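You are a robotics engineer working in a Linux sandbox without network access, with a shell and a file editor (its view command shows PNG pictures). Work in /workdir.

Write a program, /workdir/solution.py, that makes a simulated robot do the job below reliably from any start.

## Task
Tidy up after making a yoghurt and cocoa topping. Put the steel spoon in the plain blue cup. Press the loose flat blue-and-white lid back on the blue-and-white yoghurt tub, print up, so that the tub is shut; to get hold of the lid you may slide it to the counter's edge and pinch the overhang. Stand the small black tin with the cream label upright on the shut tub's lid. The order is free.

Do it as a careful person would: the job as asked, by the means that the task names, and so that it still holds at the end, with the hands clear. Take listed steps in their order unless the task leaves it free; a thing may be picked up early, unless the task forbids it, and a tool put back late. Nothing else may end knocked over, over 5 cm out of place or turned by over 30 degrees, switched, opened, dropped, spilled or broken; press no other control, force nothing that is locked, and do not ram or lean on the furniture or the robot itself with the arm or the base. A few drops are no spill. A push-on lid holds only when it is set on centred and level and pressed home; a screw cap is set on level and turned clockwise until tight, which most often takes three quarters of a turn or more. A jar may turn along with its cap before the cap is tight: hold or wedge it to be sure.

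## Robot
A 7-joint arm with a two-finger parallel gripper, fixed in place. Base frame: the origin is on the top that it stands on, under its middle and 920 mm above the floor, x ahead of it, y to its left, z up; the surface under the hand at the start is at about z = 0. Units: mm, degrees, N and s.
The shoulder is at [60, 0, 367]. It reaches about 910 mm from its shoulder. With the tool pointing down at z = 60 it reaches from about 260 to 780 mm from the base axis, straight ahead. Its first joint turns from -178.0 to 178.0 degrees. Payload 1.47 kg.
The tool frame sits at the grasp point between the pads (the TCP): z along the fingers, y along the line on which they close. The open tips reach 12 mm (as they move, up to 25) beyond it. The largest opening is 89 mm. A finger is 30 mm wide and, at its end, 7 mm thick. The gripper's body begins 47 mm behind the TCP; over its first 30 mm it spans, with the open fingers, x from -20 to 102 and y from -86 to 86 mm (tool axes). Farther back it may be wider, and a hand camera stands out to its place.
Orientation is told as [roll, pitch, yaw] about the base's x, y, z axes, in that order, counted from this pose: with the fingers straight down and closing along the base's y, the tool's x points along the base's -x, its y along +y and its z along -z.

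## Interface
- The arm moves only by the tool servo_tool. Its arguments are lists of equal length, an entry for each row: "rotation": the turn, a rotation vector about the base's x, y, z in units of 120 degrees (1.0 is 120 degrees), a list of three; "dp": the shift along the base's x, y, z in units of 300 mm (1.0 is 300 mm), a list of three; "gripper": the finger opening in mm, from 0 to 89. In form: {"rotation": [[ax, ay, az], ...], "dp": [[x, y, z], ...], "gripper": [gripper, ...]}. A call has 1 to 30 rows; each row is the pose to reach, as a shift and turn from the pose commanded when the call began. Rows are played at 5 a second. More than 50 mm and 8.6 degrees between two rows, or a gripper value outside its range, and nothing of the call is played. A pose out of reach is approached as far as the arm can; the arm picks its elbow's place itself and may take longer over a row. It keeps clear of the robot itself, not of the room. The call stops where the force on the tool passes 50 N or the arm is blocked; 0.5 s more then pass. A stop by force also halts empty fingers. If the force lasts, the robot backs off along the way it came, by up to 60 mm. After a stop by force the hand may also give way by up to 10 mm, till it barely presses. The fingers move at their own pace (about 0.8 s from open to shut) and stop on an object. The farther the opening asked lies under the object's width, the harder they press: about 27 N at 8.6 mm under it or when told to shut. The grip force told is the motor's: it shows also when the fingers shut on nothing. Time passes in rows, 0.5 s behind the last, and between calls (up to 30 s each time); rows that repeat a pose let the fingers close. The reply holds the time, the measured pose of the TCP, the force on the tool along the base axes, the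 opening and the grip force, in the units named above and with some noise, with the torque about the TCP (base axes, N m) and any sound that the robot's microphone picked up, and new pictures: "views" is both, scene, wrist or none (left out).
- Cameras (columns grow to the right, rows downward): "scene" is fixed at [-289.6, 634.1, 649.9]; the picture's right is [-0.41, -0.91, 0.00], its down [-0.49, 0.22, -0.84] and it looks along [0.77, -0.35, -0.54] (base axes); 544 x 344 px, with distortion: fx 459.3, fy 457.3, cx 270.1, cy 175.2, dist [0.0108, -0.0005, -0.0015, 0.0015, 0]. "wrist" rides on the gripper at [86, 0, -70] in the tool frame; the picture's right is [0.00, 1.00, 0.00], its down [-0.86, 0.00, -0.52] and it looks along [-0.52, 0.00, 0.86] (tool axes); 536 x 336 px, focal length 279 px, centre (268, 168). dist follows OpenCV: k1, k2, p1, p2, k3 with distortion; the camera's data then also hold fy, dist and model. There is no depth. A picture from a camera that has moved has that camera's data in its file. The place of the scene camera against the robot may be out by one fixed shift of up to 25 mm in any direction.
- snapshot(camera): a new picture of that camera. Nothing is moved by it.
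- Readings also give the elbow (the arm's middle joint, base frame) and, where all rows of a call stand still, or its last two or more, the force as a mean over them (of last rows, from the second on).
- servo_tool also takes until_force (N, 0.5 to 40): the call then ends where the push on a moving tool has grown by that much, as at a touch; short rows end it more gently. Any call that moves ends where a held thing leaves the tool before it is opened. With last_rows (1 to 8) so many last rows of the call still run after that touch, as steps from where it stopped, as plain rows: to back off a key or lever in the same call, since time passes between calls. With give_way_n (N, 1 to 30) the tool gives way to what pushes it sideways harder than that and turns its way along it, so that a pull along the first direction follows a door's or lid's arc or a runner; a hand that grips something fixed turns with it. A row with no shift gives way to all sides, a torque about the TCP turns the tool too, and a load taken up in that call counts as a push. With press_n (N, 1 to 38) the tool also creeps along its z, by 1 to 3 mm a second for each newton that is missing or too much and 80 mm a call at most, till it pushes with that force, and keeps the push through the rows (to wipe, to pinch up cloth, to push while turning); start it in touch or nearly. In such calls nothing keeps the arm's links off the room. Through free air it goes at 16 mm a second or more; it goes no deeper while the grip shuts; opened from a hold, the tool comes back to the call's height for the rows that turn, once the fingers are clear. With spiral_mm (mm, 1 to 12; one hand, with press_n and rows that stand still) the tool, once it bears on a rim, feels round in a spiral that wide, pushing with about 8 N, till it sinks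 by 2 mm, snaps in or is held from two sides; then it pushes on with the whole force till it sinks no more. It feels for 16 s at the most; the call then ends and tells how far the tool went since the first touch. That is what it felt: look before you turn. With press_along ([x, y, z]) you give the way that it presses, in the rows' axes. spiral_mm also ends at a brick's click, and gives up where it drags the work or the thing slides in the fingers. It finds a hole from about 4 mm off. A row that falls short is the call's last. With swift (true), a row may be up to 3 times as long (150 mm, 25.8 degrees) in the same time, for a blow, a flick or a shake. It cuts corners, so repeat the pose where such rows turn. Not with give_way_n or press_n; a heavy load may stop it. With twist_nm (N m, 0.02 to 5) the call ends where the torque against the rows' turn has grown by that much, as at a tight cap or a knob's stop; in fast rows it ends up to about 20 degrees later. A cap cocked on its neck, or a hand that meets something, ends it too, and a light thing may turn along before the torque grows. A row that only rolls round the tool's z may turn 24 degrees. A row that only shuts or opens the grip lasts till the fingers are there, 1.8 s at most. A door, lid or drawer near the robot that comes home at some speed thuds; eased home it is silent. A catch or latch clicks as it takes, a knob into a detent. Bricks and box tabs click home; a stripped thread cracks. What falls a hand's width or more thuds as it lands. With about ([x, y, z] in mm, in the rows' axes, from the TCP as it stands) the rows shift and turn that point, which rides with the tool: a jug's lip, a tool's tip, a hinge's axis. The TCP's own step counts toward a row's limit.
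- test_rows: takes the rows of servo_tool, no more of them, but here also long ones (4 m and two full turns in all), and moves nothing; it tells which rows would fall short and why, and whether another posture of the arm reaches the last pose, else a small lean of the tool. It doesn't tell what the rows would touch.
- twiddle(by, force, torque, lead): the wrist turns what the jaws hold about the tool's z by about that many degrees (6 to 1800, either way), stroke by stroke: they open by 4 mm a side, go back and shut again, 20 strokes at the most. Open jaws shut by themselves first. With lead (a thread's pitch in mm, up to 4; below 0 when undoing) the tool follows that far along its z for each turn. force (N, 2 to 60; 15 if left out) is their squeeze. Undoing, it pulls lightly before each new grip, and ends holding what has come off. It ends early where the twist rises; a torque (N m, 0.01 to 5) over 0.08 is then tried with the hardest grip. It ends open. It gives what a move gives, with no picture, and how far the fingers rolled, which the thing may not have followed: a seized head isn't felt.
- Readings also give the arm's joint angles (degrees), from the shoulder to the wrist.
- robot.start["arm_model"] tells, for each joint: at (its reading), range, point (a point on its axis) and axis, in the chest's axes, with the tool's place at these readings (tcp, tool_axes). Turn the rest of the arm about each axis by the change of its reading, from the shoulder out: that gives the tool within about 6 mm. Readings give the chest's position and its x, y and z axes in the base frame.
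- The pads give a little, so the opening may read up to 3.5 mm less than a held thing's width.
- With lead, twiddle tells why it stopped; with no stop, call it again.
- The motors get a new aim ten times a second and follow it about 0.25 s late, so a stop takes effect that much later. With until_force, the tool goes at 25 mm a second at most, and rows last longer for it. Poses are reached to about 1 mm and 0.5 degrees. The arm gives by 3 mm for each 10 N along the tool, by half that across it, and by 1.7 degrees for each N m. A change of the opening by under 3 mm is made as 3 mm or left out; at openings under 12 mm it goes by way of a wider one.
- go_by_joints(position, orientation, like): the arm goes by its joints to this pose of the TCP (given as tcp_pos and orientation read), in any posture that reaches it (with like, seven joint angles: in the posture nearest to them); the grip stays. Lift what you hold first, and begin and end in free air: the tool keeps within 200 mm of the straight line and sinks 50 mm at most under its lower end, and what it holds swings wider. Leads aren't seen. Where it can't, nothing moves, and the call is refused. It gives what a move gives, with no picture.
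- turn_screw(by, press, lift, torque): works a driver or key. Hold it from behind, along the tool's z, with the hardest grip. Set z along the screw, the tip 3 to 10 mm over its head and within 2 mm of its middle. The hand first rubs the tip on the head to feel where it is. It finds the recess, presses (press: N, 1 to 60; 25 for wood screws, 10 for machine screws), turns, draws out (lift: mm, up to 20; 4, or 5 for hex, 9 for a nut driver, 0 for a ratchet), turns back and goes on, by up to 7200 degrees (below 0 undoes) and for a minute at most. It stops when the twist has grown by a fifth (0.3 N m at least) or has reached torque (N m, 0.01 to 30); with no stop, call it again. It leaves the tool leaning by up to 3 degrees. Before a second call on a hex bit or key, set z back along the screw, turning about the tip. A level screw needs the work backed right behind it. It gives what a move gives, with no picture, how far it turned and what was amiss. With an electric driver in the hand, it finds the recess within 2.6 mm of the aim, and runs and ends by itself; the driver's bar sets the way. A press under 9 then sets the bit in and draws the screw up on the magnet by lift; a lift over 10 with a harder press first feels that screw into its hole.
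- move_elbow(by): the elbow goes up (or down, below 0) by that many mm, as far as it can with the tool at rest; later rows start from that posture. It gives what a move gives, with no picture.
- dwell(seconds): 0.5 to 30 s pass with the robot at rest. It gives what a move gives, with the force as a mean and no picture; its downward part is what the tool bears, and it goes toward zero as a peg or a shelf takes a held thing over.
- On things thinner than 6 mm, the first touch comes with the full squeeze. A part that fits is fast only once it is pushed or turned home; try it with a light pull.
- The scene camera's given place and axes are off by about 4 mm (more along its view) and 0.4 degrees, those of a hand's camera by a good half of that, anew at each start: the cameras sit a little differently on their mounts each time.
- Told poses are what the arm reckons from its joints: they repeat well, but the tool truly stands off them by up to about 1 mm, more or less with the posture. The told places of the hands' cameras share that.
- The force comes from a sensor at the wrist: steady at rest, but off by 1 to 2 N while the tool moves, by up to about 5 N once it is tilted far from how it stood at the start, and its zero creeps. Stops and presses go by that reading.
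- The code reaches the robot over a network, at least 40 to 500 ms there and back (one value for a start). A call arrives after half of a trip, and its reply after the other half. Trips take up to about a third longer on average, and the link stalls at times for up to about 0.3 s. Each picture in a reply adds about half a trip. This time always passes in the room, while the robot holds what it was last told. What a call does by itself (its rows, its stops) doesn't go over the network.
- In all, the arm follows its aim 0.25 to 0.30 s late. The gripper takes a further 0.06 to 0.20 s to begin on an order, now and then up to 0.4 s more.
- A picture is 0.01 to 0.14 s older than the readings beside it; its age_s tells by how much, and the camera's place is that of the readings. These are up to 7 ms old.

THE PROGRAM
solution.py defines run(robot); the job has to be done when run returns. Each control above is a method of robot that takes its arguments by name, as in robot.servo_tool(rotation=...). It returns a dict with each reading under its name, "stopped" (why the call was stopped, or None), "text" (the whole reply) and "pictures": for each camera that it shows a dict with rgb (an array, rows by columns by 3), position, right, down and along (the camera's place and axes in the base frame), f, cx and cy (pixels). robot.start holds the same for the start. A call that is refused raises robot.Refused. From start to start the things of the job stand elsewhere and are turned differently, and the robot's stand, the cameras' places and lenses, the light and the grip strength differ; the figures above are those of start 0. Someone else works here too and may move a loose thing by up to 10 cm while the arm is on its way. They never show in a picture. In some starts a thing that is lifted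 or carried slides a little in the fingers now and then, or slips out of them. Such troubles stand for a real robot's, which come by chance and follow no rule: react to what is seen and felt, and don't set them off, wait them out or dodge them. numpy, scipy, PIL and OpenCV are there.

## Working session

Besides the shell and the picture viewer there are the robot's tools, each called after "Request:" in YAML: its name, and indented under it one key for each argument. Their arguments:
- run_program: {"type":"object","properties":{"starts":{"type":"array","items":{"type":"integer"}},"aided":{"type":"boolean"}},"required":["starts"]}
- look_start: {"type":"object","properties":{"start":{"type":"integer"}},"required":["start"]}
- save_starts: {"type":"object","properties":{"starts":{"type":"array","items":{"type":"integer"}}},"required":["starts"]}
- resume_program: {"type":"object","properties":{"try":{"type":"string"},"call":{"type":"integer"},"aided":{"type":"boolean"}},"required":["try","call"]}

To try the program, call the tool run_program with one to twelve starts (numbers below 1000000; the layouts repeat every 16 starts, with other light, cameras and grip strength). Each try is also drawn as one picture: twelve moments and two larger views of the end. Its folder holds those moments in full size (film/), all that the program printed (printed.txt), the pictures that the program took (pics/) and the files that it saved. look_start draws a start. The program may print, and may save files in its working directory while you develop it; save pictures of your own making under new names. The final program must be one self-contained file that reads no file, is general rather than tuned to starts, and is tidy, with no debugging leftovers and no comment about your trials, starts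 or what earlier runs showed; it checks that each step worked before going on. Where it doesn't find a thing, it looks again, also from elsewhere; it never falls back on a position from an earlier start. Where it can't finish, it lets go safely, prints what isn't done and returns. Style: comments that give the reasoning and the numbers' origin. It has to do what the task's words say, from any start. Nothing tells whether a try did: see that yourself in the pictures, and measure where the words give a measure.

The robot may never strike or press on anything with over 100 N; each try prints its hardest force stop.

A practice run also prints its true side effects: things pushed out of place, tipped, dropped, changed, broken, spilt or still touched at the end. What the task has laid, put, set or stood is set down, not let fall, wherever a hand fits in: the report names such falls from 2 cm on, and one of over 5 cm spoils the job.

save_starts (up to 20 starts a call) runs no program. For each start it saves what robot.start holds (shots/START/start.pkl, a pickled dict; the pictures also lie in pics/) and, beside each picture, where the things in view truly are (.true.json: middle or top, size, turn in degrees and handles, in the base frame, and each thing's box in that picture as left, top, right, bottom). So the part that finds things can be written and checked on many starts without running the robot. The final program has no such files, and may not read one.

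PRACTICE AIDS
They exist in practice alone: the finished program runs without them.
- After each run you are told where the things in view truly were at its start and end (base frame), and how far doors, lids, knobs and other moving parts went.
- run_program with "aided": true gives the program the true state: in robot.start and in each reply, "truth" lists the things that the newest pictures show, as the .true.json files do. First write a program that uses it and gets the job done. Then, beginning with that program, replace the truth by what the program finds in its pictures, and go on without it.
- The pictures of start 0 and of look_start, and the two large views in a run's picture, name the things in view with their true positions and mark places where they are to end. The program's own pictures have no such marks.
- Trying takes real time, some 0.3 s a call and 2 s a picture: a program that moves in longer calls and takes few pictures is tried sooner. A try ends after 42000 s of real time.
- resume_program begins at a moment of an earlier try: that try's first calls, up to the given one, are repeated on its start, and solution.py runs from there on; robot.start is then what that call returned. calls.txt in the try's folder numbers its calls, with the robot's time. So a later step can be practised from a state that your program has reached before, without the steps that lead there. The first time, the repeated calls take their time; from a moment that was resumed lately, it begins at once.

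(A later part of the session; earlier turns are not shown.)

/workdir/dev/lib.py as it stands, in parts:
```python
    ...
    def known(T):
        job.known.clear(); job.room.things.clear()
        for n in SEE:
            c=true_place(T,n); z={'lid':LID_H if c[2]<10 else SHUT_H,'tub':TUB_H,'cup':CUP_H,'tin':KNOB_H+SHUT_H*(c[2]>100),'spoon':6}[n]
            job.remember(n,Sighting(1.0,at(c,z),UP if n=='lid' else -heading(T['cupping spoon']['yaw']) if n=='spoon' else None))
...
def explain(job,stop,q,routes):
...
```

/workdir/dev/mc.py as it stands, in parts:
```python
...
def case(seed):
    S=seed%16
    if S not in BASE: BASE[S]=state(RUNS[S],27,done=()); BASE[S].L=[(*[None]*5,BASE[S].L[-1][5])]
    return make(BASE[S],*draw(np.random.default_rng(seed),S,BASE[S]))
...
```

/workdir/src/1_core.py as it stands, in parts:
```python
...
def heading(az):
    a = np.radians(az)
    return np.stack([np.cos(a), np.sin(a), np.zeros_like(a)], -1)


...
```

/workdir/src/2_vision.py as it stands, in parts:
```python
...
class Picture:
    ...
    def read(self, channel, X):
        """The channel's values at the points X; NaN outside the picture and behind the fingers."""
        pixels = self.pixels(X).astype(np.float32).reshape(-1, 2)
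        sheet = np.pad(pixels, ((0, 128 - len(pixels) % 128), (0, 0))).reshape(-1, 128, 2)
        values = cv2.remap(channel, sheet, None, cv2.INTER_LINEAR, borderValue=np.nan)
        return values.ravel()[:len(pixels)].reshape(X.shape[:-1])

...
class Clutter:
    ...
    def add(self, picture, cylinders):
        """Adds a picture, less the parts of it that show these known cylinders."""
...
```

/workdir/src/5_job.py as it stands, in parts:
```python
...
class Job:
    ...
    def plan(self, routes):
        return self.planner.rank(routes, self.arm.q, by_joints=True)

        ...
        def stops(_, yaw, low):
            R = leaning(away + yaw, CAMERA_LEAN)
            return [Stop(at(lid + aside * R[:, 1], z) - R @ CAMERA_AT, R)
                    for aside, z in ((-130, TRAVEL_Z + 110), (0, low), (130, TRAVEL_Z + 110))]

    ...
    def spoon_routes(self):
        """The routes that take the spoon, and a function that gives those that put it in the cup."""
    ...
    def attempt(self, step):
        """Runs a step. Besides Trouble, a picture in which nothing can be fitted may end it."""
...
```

View /tmp/a.png

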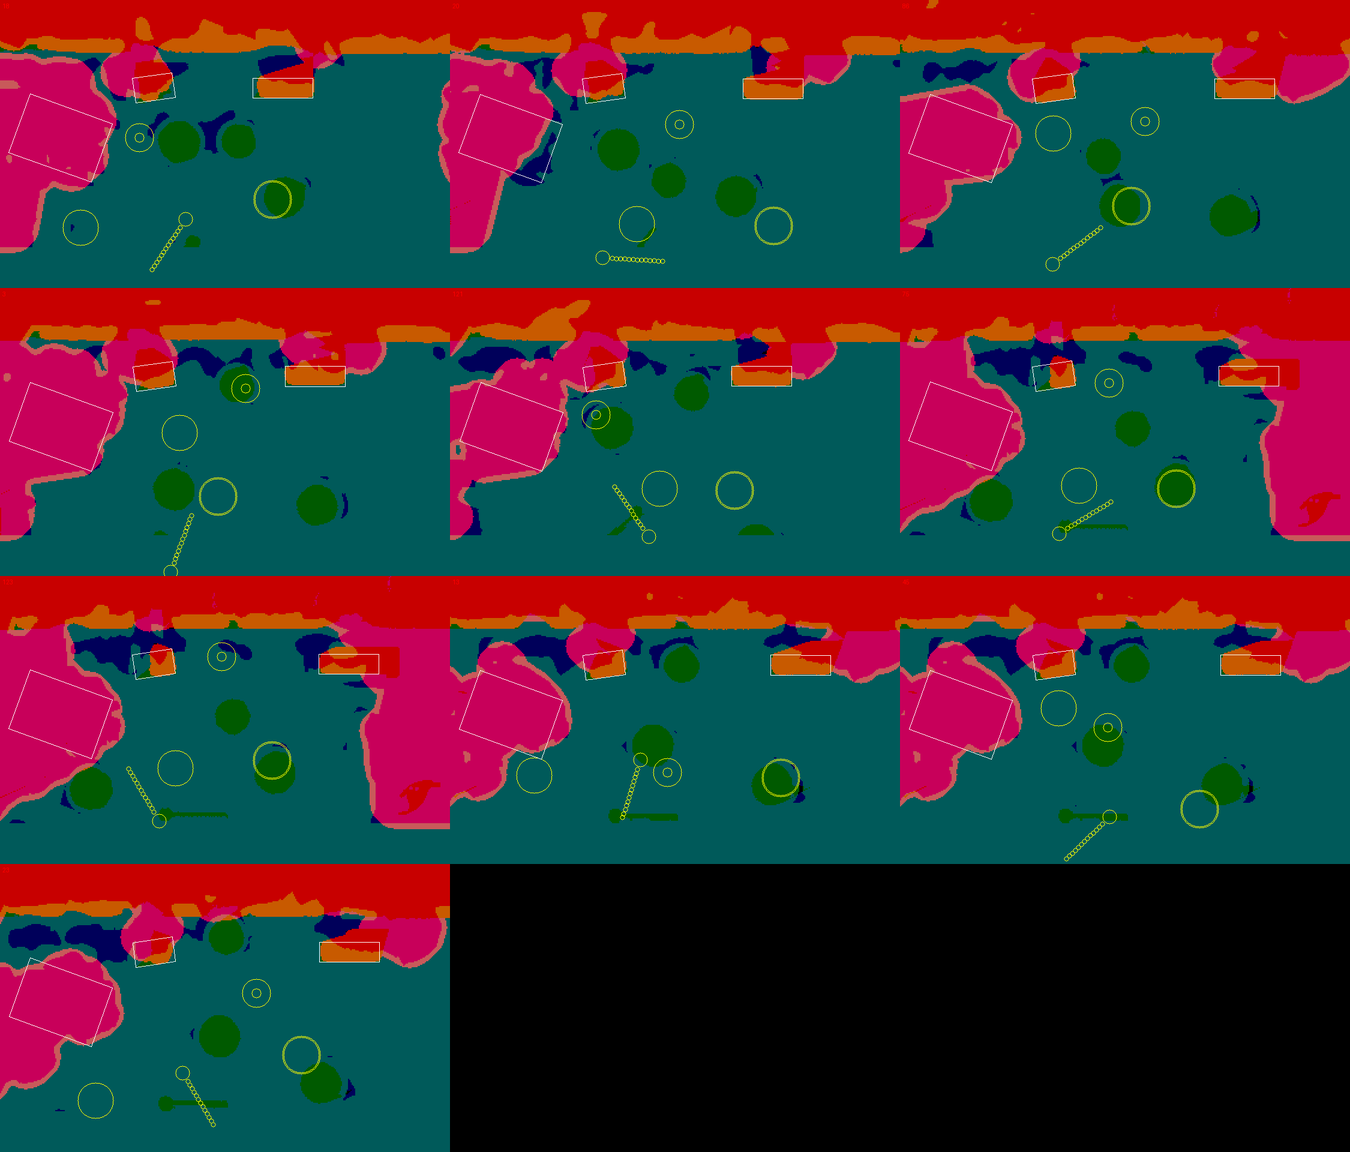

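```bash
cd /workdir && cat > /tmp/t.py <<'E'
exec(open('/workdir/dev/lib.py').read())
from dev.layouts import load as ld
import re
def gaps(c,yaw,T):
    pts=np.array(c[:2])+np.linspace(-86,86,44)[:,None]*heading(yaw)[:2]
    return {n.split()[-1]:int(np.linalg.norm(pts-T[n]['centre'][:2],axis=1).min()) for n in ('lid','dairy tub','bean cup','cocoa tin')}
for s in range(16):
    st,T=ld(s); sp=T['cupping spoon']; print(s,gaps(sp['centre'],sp['yaw'],T))
seen=set()
for f in sorted(glob.glob('/workdir/runs/0[4-6]*/trace.txt')):
    S=int(f.split('start')[1].split('/')[0]); st,T=ld(S%16); c0=np.array(T['cupping spoon']['centre'])
    for l in open(f):
        m=re.search(r'\[cupping spoon \[ *(-?\d+) +(-?\d+) +(-?\d+)\] tilt (\d+) yaw (-?[\d.]+)',l)
        if m and int(m[3])<9 and np.hypot(int(m[1])-c0[0],int(m[2])-c0[1])>15 and S not in seen:
            seen.add(S); c=[int(m[1]),int(m[2])]; print(f.split('/')[-2],l.split()[1],'moved',(c-c0[:2]).round(),'turn',float(m[5])-T['cupping spoon']['yaw'],gaps(c,float(m[5]),T))
E
python /tmp/t.py; grep -n "held thing left" -B12 -A22 runs/068_start74/trace.txt | sed -e 's/ q \[[^]]*\]//' | cut -c1-230 | head -60
```

```text
0 {'lid': 127, 'tub': 289, 'cup': 225, 'tin': 259}
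1 {'lid': 186, 'tub': 99, 'cup': 145, 'tin': 251}
2 {'lid': 131, 'tub': 240, 'cup': 244, 'tin': 262}
3 {'lid': 84, 'tub': 283, 'cup': 128, 'tin': 424}
4 {'lid': 129, 'tub': 225, 'cup': 217, 'tin': 129}
5 {'lid': 147, 'tub': 223, 'cup': 145, 'tin': 88}
6 {'lid': 91, 'tub': 317, 'cup': 133, 'tin': 256}
7 {'lid': 67, 'tub': 244, 'cup': 168, 'tin': 416}
8 {'lid': 169, 'tub': 324, 'cup': 189, 'tin': 398}
9 {'lid': 168, 'tub': 302, 'cup': 212, 'tin': 311}
10 {'lid': 122, 'tub': 247, 'cup': 160, 'tin': 347}
11 {'lid': 67, 'tub': 163, 'cup': 174, 'tin': 247}
12 {'lid': 116, 'tub': 218, 'cup': 173, 'tin': 363}
13 {'lid': 67, 'tub': 254, 'cup': 177, 'tin': 377}
14 {'lid': 129, 'tub': 236, 'cup': 129, 'tin': 208}
15 {'lid': 202, 'tub': 132, 'cup': 125, 'tin': 303}
047_start40 move<visit<stow_spoon moved [ -1. -49.] turn 0.0 {'lid': 186, 'tub': 347, 'cup': 191, 'tin': 399}
048_start38 move<visit<stow_spoon moved [ 44. -16.] turn -18.0 {'lid': 130, 'tub': 323, 'cup': 76, 'tin': 185}
048_start45 move<visit<stow_spoon moved [-32. -94.] turn -5.0 {'lid': 149, 'tub': 351, 'cup': 205, 'tin': 416}
048_start46 move<visit<stow_spoon moved [ 31. -31.] turn -20.0 {'lid': 177, 'tub': 243, 'cup': 63, 'tin': 185}
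050_start51 move<visit<stow_spoon moved [-41. -34.] turn -5.0 {'lid': 132, 'tub': 328, 'cup': 150, 'tin': 439}
051_start56 move<visit<stow_spoon moved [  4. -19.] turn 0.0 {'lid': 170, 'tub': 328, 'cup': 185, 'tin': 394}
051_start59 move<visit<stow_spoon moved [-35. -35.] turn -10.0 {'lid': 28, 'tub': 154, 'cup': 228, 'tin': 267}
051_start61 glance<stow_spoon moved [ 40. -25.] turn 12.0 {'lid': 101, 'tub': 274, 'cup': 145, 'tin': 356}
051_start62 feel<stow_spoon moved [-72.  23.] turn 30.0 {'lid': 172, 'tub': 314, 'cup': 237, 'tin': 238}
055_start57 move<visit<stow_spoon moved [41. 30.] turn 6.0 {'lid': 125, 'tub': 250, 'cup': 236, 'tin': 292}
067_start67 move<visit<stow_spoon moved [  6. -51.] turn 6.0 {'lid': 112, 'tub': 302, 'cup': 96, 'tin': 398}
067_start70 move<visit<stow_spoon moved [ 40. -58.] turn -11.0 {'lid': 160, 'tub': 363, 'cup': 113, 'tin': 204}
068_start78 move<visit<stow_spoon moved [-41. -31.] turn 3.0 {'lid': 172, 'tub': 289, 'cup': 163, 'tin': 221}
160-115 jump<stow_spoon t 230.4 [553.8, -5.4, 310.0] F [0.3, -0.5, -0.3] w 88.7   
161-116 grip<stow_spoon t 232.0 [553.9, -5.5, 310.0] F [0.6, -0.2, -0.1] w 29.6   
162-117 can_follow<stow_spoon every row is in reach
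163-118 move<visit<stow_spoon t 234.3 [554.2, -5.2, 169.9] F [0.4, -0.5, -0.1] w 29.6   
164-119 glance<stow_spoon PIC 29 
165-    seen spoon [571.4  85.6   6. ] 0.48 err [-2.3 -1.2]
166-120 move<visit<stow_spoon t 236.4 [552.4, -15.2, 68.7] F [0.4, 0.1, 0.2] w 29.6   
167-121 glance<stow_spoon PIC 30 
168-    seen spoon [571.7  86.1   6. ] 0.87 err [-2.1 -0.6]
169-122 feel<stow_spoon t 242.2 [552.3, -15.4, 24.7] F [0.1, 0.1, 0.7] w 29.9 stopped in row 23: the force on the tool changed by as much   
170-123 move<visit<stow_spoon t 243.2 [552.3, -15.4, 25.7] F [0.2, -0.4, -0.1] w 29.6   
171-124 grip<take<stow_spoon t 244.8 [552.0, -15.6, 25.6] F [0.3, -0.6, 0.3] w 4.1    [cupping spoon [559  21   7] tilt 1 yaw 80.0]
172:125 move<visit<stow_spoon t 246.6 [552.1, -16.2, 100.9] F [0.7, -0.7, -0.2] w 0.0 stopped in row 6: the held thing left the tool; the commande   [cupping spoon [558  20   7] tilt 0 yaw 80.0]
173:    RECOVER <run_path>.Trouble: stopped in row 6: the held thing left the tool; the commanded pose is now the measured one
174-126 move<leave<recover t 249.6 [525.7, -14.7, 310.1] F [0.4, -0.5, -0.2] w 0.0   
175-127 jump<view<find<tin_on_tub<stand_tin t 252.5 [864.2, -37.6, 315.3] F [0.2, -0.5, 0.1] w 0.0   
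176-128 grip<view<find<tin_on_tub<stand_tin t 254.3 [864.2, -37.7, 315.7] F [0.2, -0.4, 0.2] w 88.7   
177-129 view<find<tin_on_tub<stand_tin PIC 31 
178-    seen tin [901.9 -38.9 115. ] 1.00 err [-1.1  0.1]
179-130 jump<view<find<stand_tin t 258.4 [786.4, 110.5, 316.1] F [0.2, -0.3, 0.1] w 88.7   
180-131 view<find<stand_tin PIC 32 
181-    seen tin [902.  -37.1 115. ] 0.92 err [-1.   1.9]
182-    seen lid [823.7 118.6 113. ] 1.00 err [-1.3  1.6]
183-    plans the tin [(51.7, [26.0, 54.0, 245.0]), (52.0, [26.0, 54.0, 245.0]), (52.1, [26.0, 54.0, 245.0]), (52.9, [26.0, 54.0, 290.0])] [ -4.  55.  -4.  64.  72.  30. -88.] cam [-0.5  -0.13 -0.23  0.33 -0.48  0.03]
184-132 jump<stand_tin t 266.7 [800.5, -87.2, 310.0] F [0.4, -0.4, 0.2] w 88.7   
185-133 grip<stand_tin t 267.9 [800.6, -87.2, 310.0] F [0.3, -0.3, 0.1] w 84.1   
186-134 can_follow<stand_tin every row is in reach
187-135 move<visit<stand_tin t 270.9 [837.4, -70.7, 124.6] F [0.3, -0.3, 0.4] w 84.1   
188-136 glance<stand_tin PIC 33 
189-    seen tin [901.1 -39.6 115. ] 0.95 err [-1.9 -0.6]
190-137 move<visit<stand_tin t 273.1 [857.2, -60.7, 85.7] F [0.1, -0.2, 0.1] w 84.1   
191-138 glance<stand_tin PIC 34 
192-    seen tin [901.3 -39.5 115. ] 0.90 err [-1.7 -0.5]
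193-139 feel<creep<stand_tin t 276.9 [894.2, -43.2, 57.5] F [0.1, -0.5, -0.1] w 84.1   
194-140 grip<take<stand_tin t 278.9 [894.2, -43.2, 57.3] F [0.6, -0.6, 0.1] w 69.9   
195-141 move<visit<stand_tin t 279.9 [894.0, -43.3, 87.1] F [0.4, -1.0, -1.0] w 69.9    [cocoa tin [903 -39  72] tilt 1 yaw -64.0] [cocoa tin lid [903 -40 130] tilt 1 yaw -64.0]
```

```bash
cd /workdir && cat > /tmp/t.py <<'E'
import sys; sys.argv=['x']
src=open('/workdir/dev/mc.py').read().split("if __name__")[0]; exec(src)
for seed in (18,13,45):
    j=case(seed); j.attempt(j.shut_tub)
    picks,places=j.spoon_routes(); p=j.plan(picks)[0]; print('CASE',seed,'cup',j.known['cup'].p.round(),np.degrees(p.last).round(),p.route.stops[-1].p.round())
    explain(j,p.route.stops[-1],p.last,[r for r in places(*p.route.choice) if r.choice[1]==55])
E
export OMP_NUM_THREADS=1; timeout 560 python /tmp/t.py | cut -c1-230
```

```text
CASE 18 cup [ 224. -401.   85.] [ -42.   10.    0.  117.   -0.   54. -167.] [ 429. -336.  260.]
[-199.   55.  -90.  260.] {'counter': (13.5, 24), 'clutter': (19.3, 15), 'reach': (inf, 3), 'limits': (30.0, 3)} 32 [[281.0, -515.0, 260.0], [182.0, -386.0, 222.0]]
[-199.   55.   90.  260.] {'counter': (13.5, 24), 'clutter': (5.5, 20), 'reach': (inf, 4), 'limits': (30.0, 4)} 32 [[339.0, -345.0, 260.0], [182.0, -386.0, 222.0]]
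[-179.   55.  -90.  260.] {'counter': (13.5, 24), 'clutter': (11.9, 20), 'reach': (inf, 3), 'limits': (30.0, 3)} 32 [[316.0, -489.0, 260.0], [180.0, -402.0, 222.0]]
[-179.   55.   90.  260.] {'counter': (13.5, 24), 'clutter': (11.9, 20), 'reach': (inf, 4), 'limits': (30.0, 4)} 32 [[313.0, -309.0, 260.0], [180.0, -402.0, 222.0]]
[-159.   55.  -90.  260.] {'counter': (13.5, 24), 'clutter': (11.1, 20), 'reach': (inf, 3), 'limits': (30.0, 3)} 32 [[341.0, -452.0, 260.0], [183.0, -417.0, 222.0]]
[-159.   55.   90.  260.] {'counter': (13.5, 24), 'clutter': (11.1, 20), 'reach': (inf, 3), 'limits': (30.0, 3)} 32 [[276.0, -284.0, 260.0], [183.0, -417.0, 222.0]]
[-139.   55.  -90.  260.] {'counter': (13.5, 24), 'clutter': (5.5, 20), 'reach': (inf, 3), 'limits': (30.0, 3)} 32 [[351.0, -409.0, 260.0], [191.0, -430.0, 222.0]]
[-139.   55.   90.  260.] {'counter': (13.5, 24), 'clutter': (5.5, 20), 'reach': (inf, 3), 'limits': (30.0, 3)} 32 [[233.0, -273.0, 260.0], [191.0, -430.0, 222.0]]
[-119.   55.  -90.  260.] {'counter': (13.5, 24), 'clutter': (12.7, 20), 'reach': (inf, 3), 'limits': (30.0, 2)} 32 [[347.0, -365.0, 260.0], [203.0, -439.0, 222.0]]
[-119.   55.   90.  260.] {'counter': (13.5, 24), 'clutter': (12.7, 20), 'arm stand': (inf, 15), 'reach': (inf, 2), 'limits': (30.0, 2)} 32 [[189.0, -278.0, 260.0], [203.0, -439.0, 222.0]]
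[-99.  55. -90. 260.] {'counter': (13.5, 24), 'clutter': (26.0, 21), 'arm stand': (4.2, 29), 'reach': (inf, 2), 'limits': (30.0, 2)} 32 [[327.0, -325.0, 260.0], [217.0, -444.0, 222.0]]
[-99.  55.  90. 260.] {'stand': (inf, 15), 'counter': (13.5, 24), 'clutter': (26.0, 21), 'arm stand': (inf, 13), 'reach': (inf, 2), 'limits': (30.0, 2)} 32 [[149.0, -297.0, 260.0], [217.0, -444.0, 222.0]]
[-79.  55. -90. 260.] {'counter': (13.5, 24), 'clutter': (13.0, 20), 'arm stand': (inf, 15), 'reach': (inf, 2), 'limits': (30.0, 2)} 32 [[295.0, -294.0, 260.0], [233.0, -444.0, 222.0]]
[-79.  55.  90. 260.] {'stand': (inf, 13), 'counter': (13.5, 24), 'clutter': (13.0, 20), 'arm stand': (inf, 11), 'reach': (inf, 2), 'limits': (30.0, 2)} 32 [[118.0, -329.0, 260.0], [233.0, -444.0, 222.0]]
[-59.  55. -90. 260.] {'stand': (inf, 14), 'counter': (13.5, 24), 'clutter': (5.8, 28), 'arm stand': (inf, 12), 'reach': (inf, 2), 'limits': (30.0, 2)} 32 [[254.0, -277.0, 260.0], [247.0, -439.0, 222.0]]
[-59.  55.  90. 260.] {'stand': (inf, 13), 'counter': (13.5, 24), 'clutter': (72.3, 15), 'arm stand': (12.1, 11), 'reach': (inf, 2), 'limits': (30.0, 2)} 32 [[100.0, -370.0, 260.0], [247.0, -439.0, 222.0]]
[-39.  55. -90. 260.] {'stand': (inf, 14), 'counter': (13.5, 24), 'clutter': (35.1, 26), 'arm stand': (inf, 11), 'arm clutter': (20.2, 26), 'reach': (inf, 15), 'limits': (30.0, 15)} 32 [[210.0, -274.0, 260.0], [258.0, -428.0, 222.
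[-39.  55.  90. 260.] {'counter': (13.5, 24), 'clutter': (inf, 13), 'arm stand': (3.4, 29), 'arm clutter': (20.2, 26), 'limits': (10.6, 0)} 32 [[97.0, -414.0, 260.0], [258.0, -428.0, 222.0]]
[-19.  55. -90. 260.] {'counter': (13.5, 24), 'clutter': (inf, 24), 'arm stand': (inf, 14), 'arm clutter': (inf, 26), 'limits': (10.6, 0)} 32 [[167.0, -286.0, 260.0], [266.0, -415.0, 222.0]]
[-19.  55.  90. 260.] {'counter': (13.5, 24), 'clutter': (inf, 13), 'arm clutter': (inf, 26), 'limits': (10.6, 0)} 32 [[109.0, -456.0, 260.0], [266.0, -415.0, 222.0]]
[  1.  55. -90. 260.] {'counter': (13.5, 24), 'clutter': (inf, 24), 'arm clutter': (inf, 25), 'limits': (10.6, 0)} 32 [[132.0, -312.0, 260.0], [268.0, -400.0, 222.0]]
[  1.  55.  90. 260.] {'counter': (13.5, 24), 'clutter': (inf, 14), 'arm clutter': (inf, 25), 'limits': (10.6, 0)} 32 [[135.0, -492.0, 260.0], [268.0, -400.0, 222.0]]
[ 21.  55. -90. 260.] {'counter': (13.5, 24), 'clutter': (inf, 14), 'arm clutter': (inf, 25), 'limits': (10.6, 0)} 32 [[107.0, -349.0, 260.0], [265.0, -385.0, 222.0]]
[ 21.  55.  90. 260.] {'counter': (13.5, 24), 'clutter': (inf, 10), 'arm clutter': (inf, 25), 'limits': (11.2, 2)} 32 [[172.0, -517.0, 260.0], [265.0, -385.0, 222.0]]
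[ 41.  55. -90. 260.] {'counter': (13.5, 24), 'clutter': (inf, 14), 'arm clutter': (inf, 26), 'limits': (13.3, 5)} 32 [[96.0, -392.0, 260.0], [257.0, -371.0, 222.0]]
[ 41.  55.  90. 260.] {'counter': (13.5, 24), 'clutter': (inf, 11), 'arm clutter': (inf, 26), 'limits': (12.3, 3)} 32 [[215.0, -528.0, 260.0], [257.0, -371.0, 222.0]]
CASE 13 cup [473.  64.  85.] [  40.    4.    0.  124.   -0.   52. -157.] [414. 300. 260.]
[-116.   55.  -90.  260.] {'counter': (13.5, 24), 'clutter': (inf, 15), 'arm clutter': (22.2, 23), 'reach': (inf, 5), 'limits': (30.0, 5)} 32 [[593.0, 107.0, 260.0], [454.0, 24.0, 222.0]]
[-116.   55.   90.  260.] {'counter': (13.5, 24), 'clutter': (90.5, 26), 'arm clutter': (22.2, 24), 'reach': (inf, 6), 'limits': (30.0, 6)} 32 [[431.0, 185.0, 260.0], [454.0, 24.0, 222.0]]
[-96.  55. -90. 260.] {'counter': (13.5, 24), 'clutter': (94.7, 21), 'reach': (inf, 4), 'limits': (30.0, 4)} 32 [[571.0, 145.0, 260.0], [469.0, 20.0, 222.0]]
[-96.  55.  90. 260.] {'counter': (13.5, 24), 'clutter': (94.7, 21), 'reach': (inf, 6), 'limits': (30.0, 6)} 32 [[392.0, 163.0, 260.0], [469.0, 20.0, 222.0]]
[-76.  55. -90. 260.] {'counter': (13.5, 24), 'clutter': (96.4, 21), 'reach': (inf, 4), 'limits': (30.0, 4)} 32 [[538.0, 174.0, 260.0], [484.0, 21.0, 222.0]]
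[-76.  55.  90. 260.] {'counter': (13.5, 24), 'clutter': (96.4, 21), 'reach': (inf, 5), 'limits': (30.0, 5)} 32 [[363.0, 129.0, 260.0], [484.0, 21.0, 222.0]]
[-56.  55. -90. 260.] {'counter': (13.5, 24), 'clutter': (76.2, 21), 'reach': (inf, 4), 'limits': (30.0, 4)} 32 [[496.0, 190.0, 260.0], [498.0, 27.0, 222.0]]
[-56.  55.  90. 260.] {'counter': (13.5, 24), 'clutter': (76.2, 21), 'reach': (inf, 4), 'limits': (30.0, 4)} 32 [[348.0, 88.0, 260.0], [498.0, 27.0, 222.0]]
[-36.  55. -90. 260.] {'counter': (13.5, 24), 'clutter': (85.3, 21), 'reach': (inf, 4), 'limits': (30.0, 4)} 32 [[452.0, 190.0, 260.0], [509.0, 38.0, 222.0]]
[-36.  55.  90. 260.] {'counter': (13.5, 24), 'clutter': (85.3, 21), 'arm stand': (inf, 14), 'reach': (inf, 4), 'limits': (30.0, 4)} 32 [[347.0, 44.0, 260.0], [509.0, 38.0, 222.0]]
[-16.  55. -90. 260.] {'counter': (13.5, 24), 'clutter': (118.9, 22), 'arm stand': (15.1, 28), 'reach': (inf, 4), 'limits': (30.0, 4)} 32 [[410.0, 175.0, 260.0], [516.0, 52.0, 222.0]]
[-16.  55.  90. 260.] {'stand': (inf, 14), 'counter': (13.5, 24), 'clutter': (118.9, 22), 'arm stand': (inf, 12), 'reach': (inf, 4), 'limits': (30.0, 4)} 32 [[361.0, 2.0, 260.0], [516.0, 52.0, 222.0]]
[  4.  55. -90. 260.] {'stand': (25.6, 15), 'counter': (13.5, 24), 'clutter': (127.8, 22), 'arm stand': (inf, 13), 'reach': (inf, 4), 'limits': (30.0, 4)} 32 [[376.0, 147.0, 260.0], [517.0, 67.0, 222.0]]
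[  4.  55.  90. 260.] {'stand': (inf, 12), 'counter': (13.5, 24), 'clutter': (127.8, 22), 'arm stand': (inf, 10), 'reach': (inf, 3), 'limits': (30.0, 3)} 32 [[389.0, -33.0, 260.0], [517.0, 67.0, 222.0]]
[ 24.  55. -90. 260.] {'stand': (inf, 12), 'counter': (13.5, 24), 'clutter': (72.8, 21), 'arm stand': (inf, 9), 'arm clutter': (5.0, 24), 'reach': (3.9, 11), 'limits': (20.5, 24)} 32 [[353.0, 109.0, 260.0], [513.0, 82.0, 222.0]]
[ 24.  55.  90. 260.] {'counter': (13.5, 24), 'clutter': (83.1, 16), 'arm stand': (inf, 12), 'arm clutter': (5.0, 24), 'reach': (3.1, 31), 'limits': (10.5, 26)} 32 [[428.0, -55.0, 260.0], [513.0, 82.0, 222.0]]
[ 44.  55. -90. 260.] {'stand': (inf, 15), 'counter': (13.5, 24), 'clutter': (72.9, 26), 'arm stand': (inf, 10), 'arm clutter': (42.9, 24), 'reach': (inf, 14), 'limits': (30.0, 14)} 32 [[345.0, 65.0, 260.0], [505.0, 95.0, 222.0]]
[ 44.  55.  90. 260.] {'counter': (13.5, 24), 'clutter': (inf, 11), 'arm stand': (5.2, 28), 'arm clutter': (42.9, 24), 'limits': (4.1, 24)} 32 [[471.0, -64.0, 260.0], [505.0, 95.0, 222.0]]
[ 64.  55. -90. 260.] {'counter': (13.5, 24), 'clutter': (inf, 23), 'arm stand': (inf, 14), 'arm clutter': (inf, 25), 'limits': (5.0, 15)} 32 [[353.0, 21.0, 260.0], [492.0, 104.0, 222.0]]
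[ 64.  55.  90. 260.] {'counter': (13.5, 24), 'clutter': (inf, 11), 'arm clutter': (inf, 25), 'limits': (3.6, 4)} 32 [[515.0, -57.0, 260.0], [492.0, 104.0, 222.0]]
[ 84.  55. -90. 260.] {'counter': (13.5, 24), 'clutter': (inf, 23), 'arm clutter': (inf, 23), 'limits': (3.2, 3)} 32 [[375.0, -17.0, 260.0], [477.0, 108.0, 222.0]]
[ 84.  55.  90. 260.] {'counter': (13.5, 24), 'clutter': (inf, 8), 'arm clutter': (inf, 23), 'limits': (4.7, 5)} 32 [[554.0, -35.0, 260.0], [477.0, 108.0, 222.0]]
[104.  55. -90. 260.] {'counter': (13.5, 24), 'clutter': (inf, 13), 'arm clutter': (inf, 23), 'limits': (5.3, 7)} 32 [[408.0, -46.0, 260.0], [462.0, 107.0, 222.0]]
[104.  55.  90. 260.] {'counter': (13.5, 24), 'clutter': (inf, 8), 'arm clutter': (inf, 23), 'limits': (5.9, 5)} 32 [[583.0, -2.0, 260.0], [462.0, 107.0, 222.0]]
[124.  55. -90. 260.] {'counter': (13.5, 24), 'clutter': (inf, 12), 'arm clutter': (inf, 23), 'limits': (11.4, 10)} 32 [[450.0, -62.0, 260.0], [448.0, 101.0, 222.0]]
[124.  55.  90. 260.] {'counter': (13.5, 24), 'clutter': (inf, 9), 'arm clutter': (inf, 23), 'limits': (7.1, 6)} 32 [[598.0, 40.0, 260.0], [448.0, 101.0, 222.0]]
CASE 45 cup [642. 250.  85.] [  52.  -11.    0.  140.    0.   51. -168.] [298. 305. 260.]
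[-108.   55.  -90.  260.] {'counter': (13.5, 24), 'wall': (inf, 14), 'clutter': (60.2, 16), 'reach': (inf, 2), 'limits': (30.0, 2)} 32 [[756.0, 308.0, 260.0], [628.0, 208.0, 222.0]]
[-108.   55.   90.  260.] {'counter': (13.5, 24), 'clutter': (22.2, 28), 'reach': (inf, 3), 'limits': (30.0, 3)} 32 [[585.0, 365.0, 260.0], [628.0, 208.0, 222.0]]
[-88.  55. -90. 260.] {'counter': (13.5, 24), 'clutter': (16.7, 20), 'arm tin': (3.2, 14), 'reach': (inf, 2), 'limits': (30.0, 2)} 32 [[729.0, 344.0, 260.0], [643.0, 206.0, 222.0]]
[-88.  55.  90. 260.] {'counter': (13.5, 24), 'clutter': (16.7, 20), 'reach': (inf, 3), 'limits': (30.0, 3)} 32 [[549.0, 338.0, 260.0], [643.0, 206.0, 222.0]]
[-68.  55. -90. 260.] {'counter': (13.5, 24), 'clutter': (6.1, 20), 'reach': (inf, 2), 'limits': (30.0, 2)} 32 [[692.0, 368.0, 260.0], [658.0, 209.0, 222.0]]
[-68.  55.  90. 260.] {'counter': (13.5, 24), 'clutter': (6.1, 20), 'reach': (inf, 2), 'limits': (30.0, 2)} 32 [[525.0, 302.0, 260.0], [658.0, 209.0, 222.0]]
[-48.  55. -90. 260.] {'counter': (13.5, 24), 'clutter': (7.9, 19), 'reach': (inf, 2), 'limits': (30.0, 2)} 32 [[649.0, 378.0, 260.0], [671.0, 217.0, 222.0]]
[-48.  55.  90. 260.] {'counter': (13.5, 24), 'clutter': (6.1, 20), 'reach': (inf, 2), 'limits': (30.0, 2)} 32 [[514.0, 258.0, 260.0], [671.0, 217.0, 222.0]]
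[-28.  55. -90. 260.] {'counter': (13.5, 24), 'clutter': (55.7, 21), 'reach': (inf, 2), 'limits': (30.0, 2)} 32 [[605.0, 373.0, 260.0], [681.0, 229.0, 222.0]]
[-28.  55.  90. 260.] {'counter': (13.5, 24), 'clutter': (55.7, 21), 'reach': (inf, 2), 'limits': (30.0, 2)} 32 [[519.0, 214.0, 260.0], [681.0, 229.0, 222.0]]
[ -8.  55. -90. 260.] {'counter': (13.5, 24), 'clutter': (76.5, 21), 'reach': (inf, 2), 'limits': (30.0, 2)} 32 [[565.0, 353.0, 260.0], [686.0, 244.0, 222.0]]
[ -8.  55.  90. 260.] {'counter': (13.5, 24), 'clutter': (76.5, 21), 'reach': (inf, 2), 'limits': (30.0, 2)} 32 [[539.0, 175.0, 260.0], [686.0, 244.0, 222.0]]
[ 12.  55. -90. 260.] {'counter': (13.5, 24), 'clutter': (63.6, 21), 'reach': (inf, 2), 'limits': (30.0, 2)} 32 [[535.0, 320.0, 260.0], [685.0, 259.0, 222.0]]
[ 12.  55.  90. 260.] {'counter': (13.5, 24), 'clutter': (63.6, 21), 'reach': (inf, 2), 'limits': (30.0, 2)} 32 [[571.0, 144.0, 260.0], [685.0, 259.0, 222.0]]
[ 32.  55. -90. 260.] {'counter': (13.5, 24), 'clutter': (22.5, 26), 'arm clutter': (4.8, 26), 'reach': (inf, 2), 'limits': (30.0, 2)} 32 [[517.0, 280.0, 260.0], [679.0, 274.0, 222.0]]
[ 32.  55.  90. 260.] {'counter': (13.5, 24), 'clutter': (inf, 15), 'arm clutter': (4.8, 26), 'reach': (inf, 2), 'limits': (30.0, 2)} 32 [[612.0, 126.0, 260.0], [679.0, 274.0, 222.0]]
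[ 52.  55. -90. 260.] {'counter': (13.5, 24), 'clutter': (119.7, 26), 'arm clutter': (118.9, 26), 'limits': (12.4, 0)} 32 [[515.0, 235.0, 260.0], [669.0, 285.0, 222.0]]
[ 52.  55.  90. 260.] {'counter': (13.5, 24), 'clutter': (inf, 10), 'arm clutter': (118.9, 26), 'limits': (12.4, 0)} 32 [[656.0, 123.0, 260.0], [669.0, 285.0, 222.0]]
[ 72.  55. -90. 260.] {'counter': (13.5, 24), 'clutter': (inf, 23), 'arm clutter': (inf, 25), 'limits': (12.4, 0)} 32 [[528.0, 193.0, 260.0], [656.0, 292.0, 222.0]]
[ 72.  55.  90. 260.] {'counter': (13.5, 24), 'clutter': (inf, 11), 'arm clutter': (inf, 25), 'limits': (14.7, 3)} 32 [[699.0, 136.0, 260.0], [656.0, 292.0, 222.0]]
[ 92.  55. -90. 260.] {'counter': (13.5, 24), 'clutter': (inf, 23), 'arm clutter': (inf, 25), 'limits': (12.6, 1)} 32 [[554.0, 157.0, 260.0], [640.0, 295.0, 222.0]]
[ 92.  55.  90. 260.] {'counter': (13.5, 24), 'clutter': (inf, 23), 'arm clutter': (inf, 25), 'limits': (17.7, 3)} 32 [[734.0, 162.0, 260.0], [640.0, 295.0, 222.0]]
[112.  55. -90. 260.] {'counter': (13.5, 24), 'clutter': (inf, 12), 'arm clutter': (inf, 26), 'limits': (16.6, 4)} 32 [[591.0, 133.0, 260.0], [625.0, 292.0, 222.0]]
[112.  55.  90. 260.] {'counter': (13.5, 24), 'wall': (inf, 13), 'clutter': (inf, 24), 'arm clutter': (inf, 26), 'reach': (inf, 13), 'limits': (30.0, 13)} 32 [[759.0, 199.0, 260.0], [625.0, 292.0, 222.0]]
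[132.  55. -90. 260.] {'counter': (13.5, 24), 'wall': (inf, 28), 'clutter': (inf, 12), 'arm clutter': (83.3, 26), 'reach': (inf, 15), 'limits': (30.0, 15)} 32 [[635.0, 123.0, 260.0], [612.0, 284.0, 222.0]]
[132.  55.  90. 260.] {'counter': (13.5, 24), 'wall': (inf, 12), 'clutter': (inf, 12), 'arm clutter': (79.8, 24), 'reach': (inf, 11), 'limits': (30.0, 11)} 32 [[769.0, 242.0, 260.0], [612.0, 284.0, 222.0]]
```

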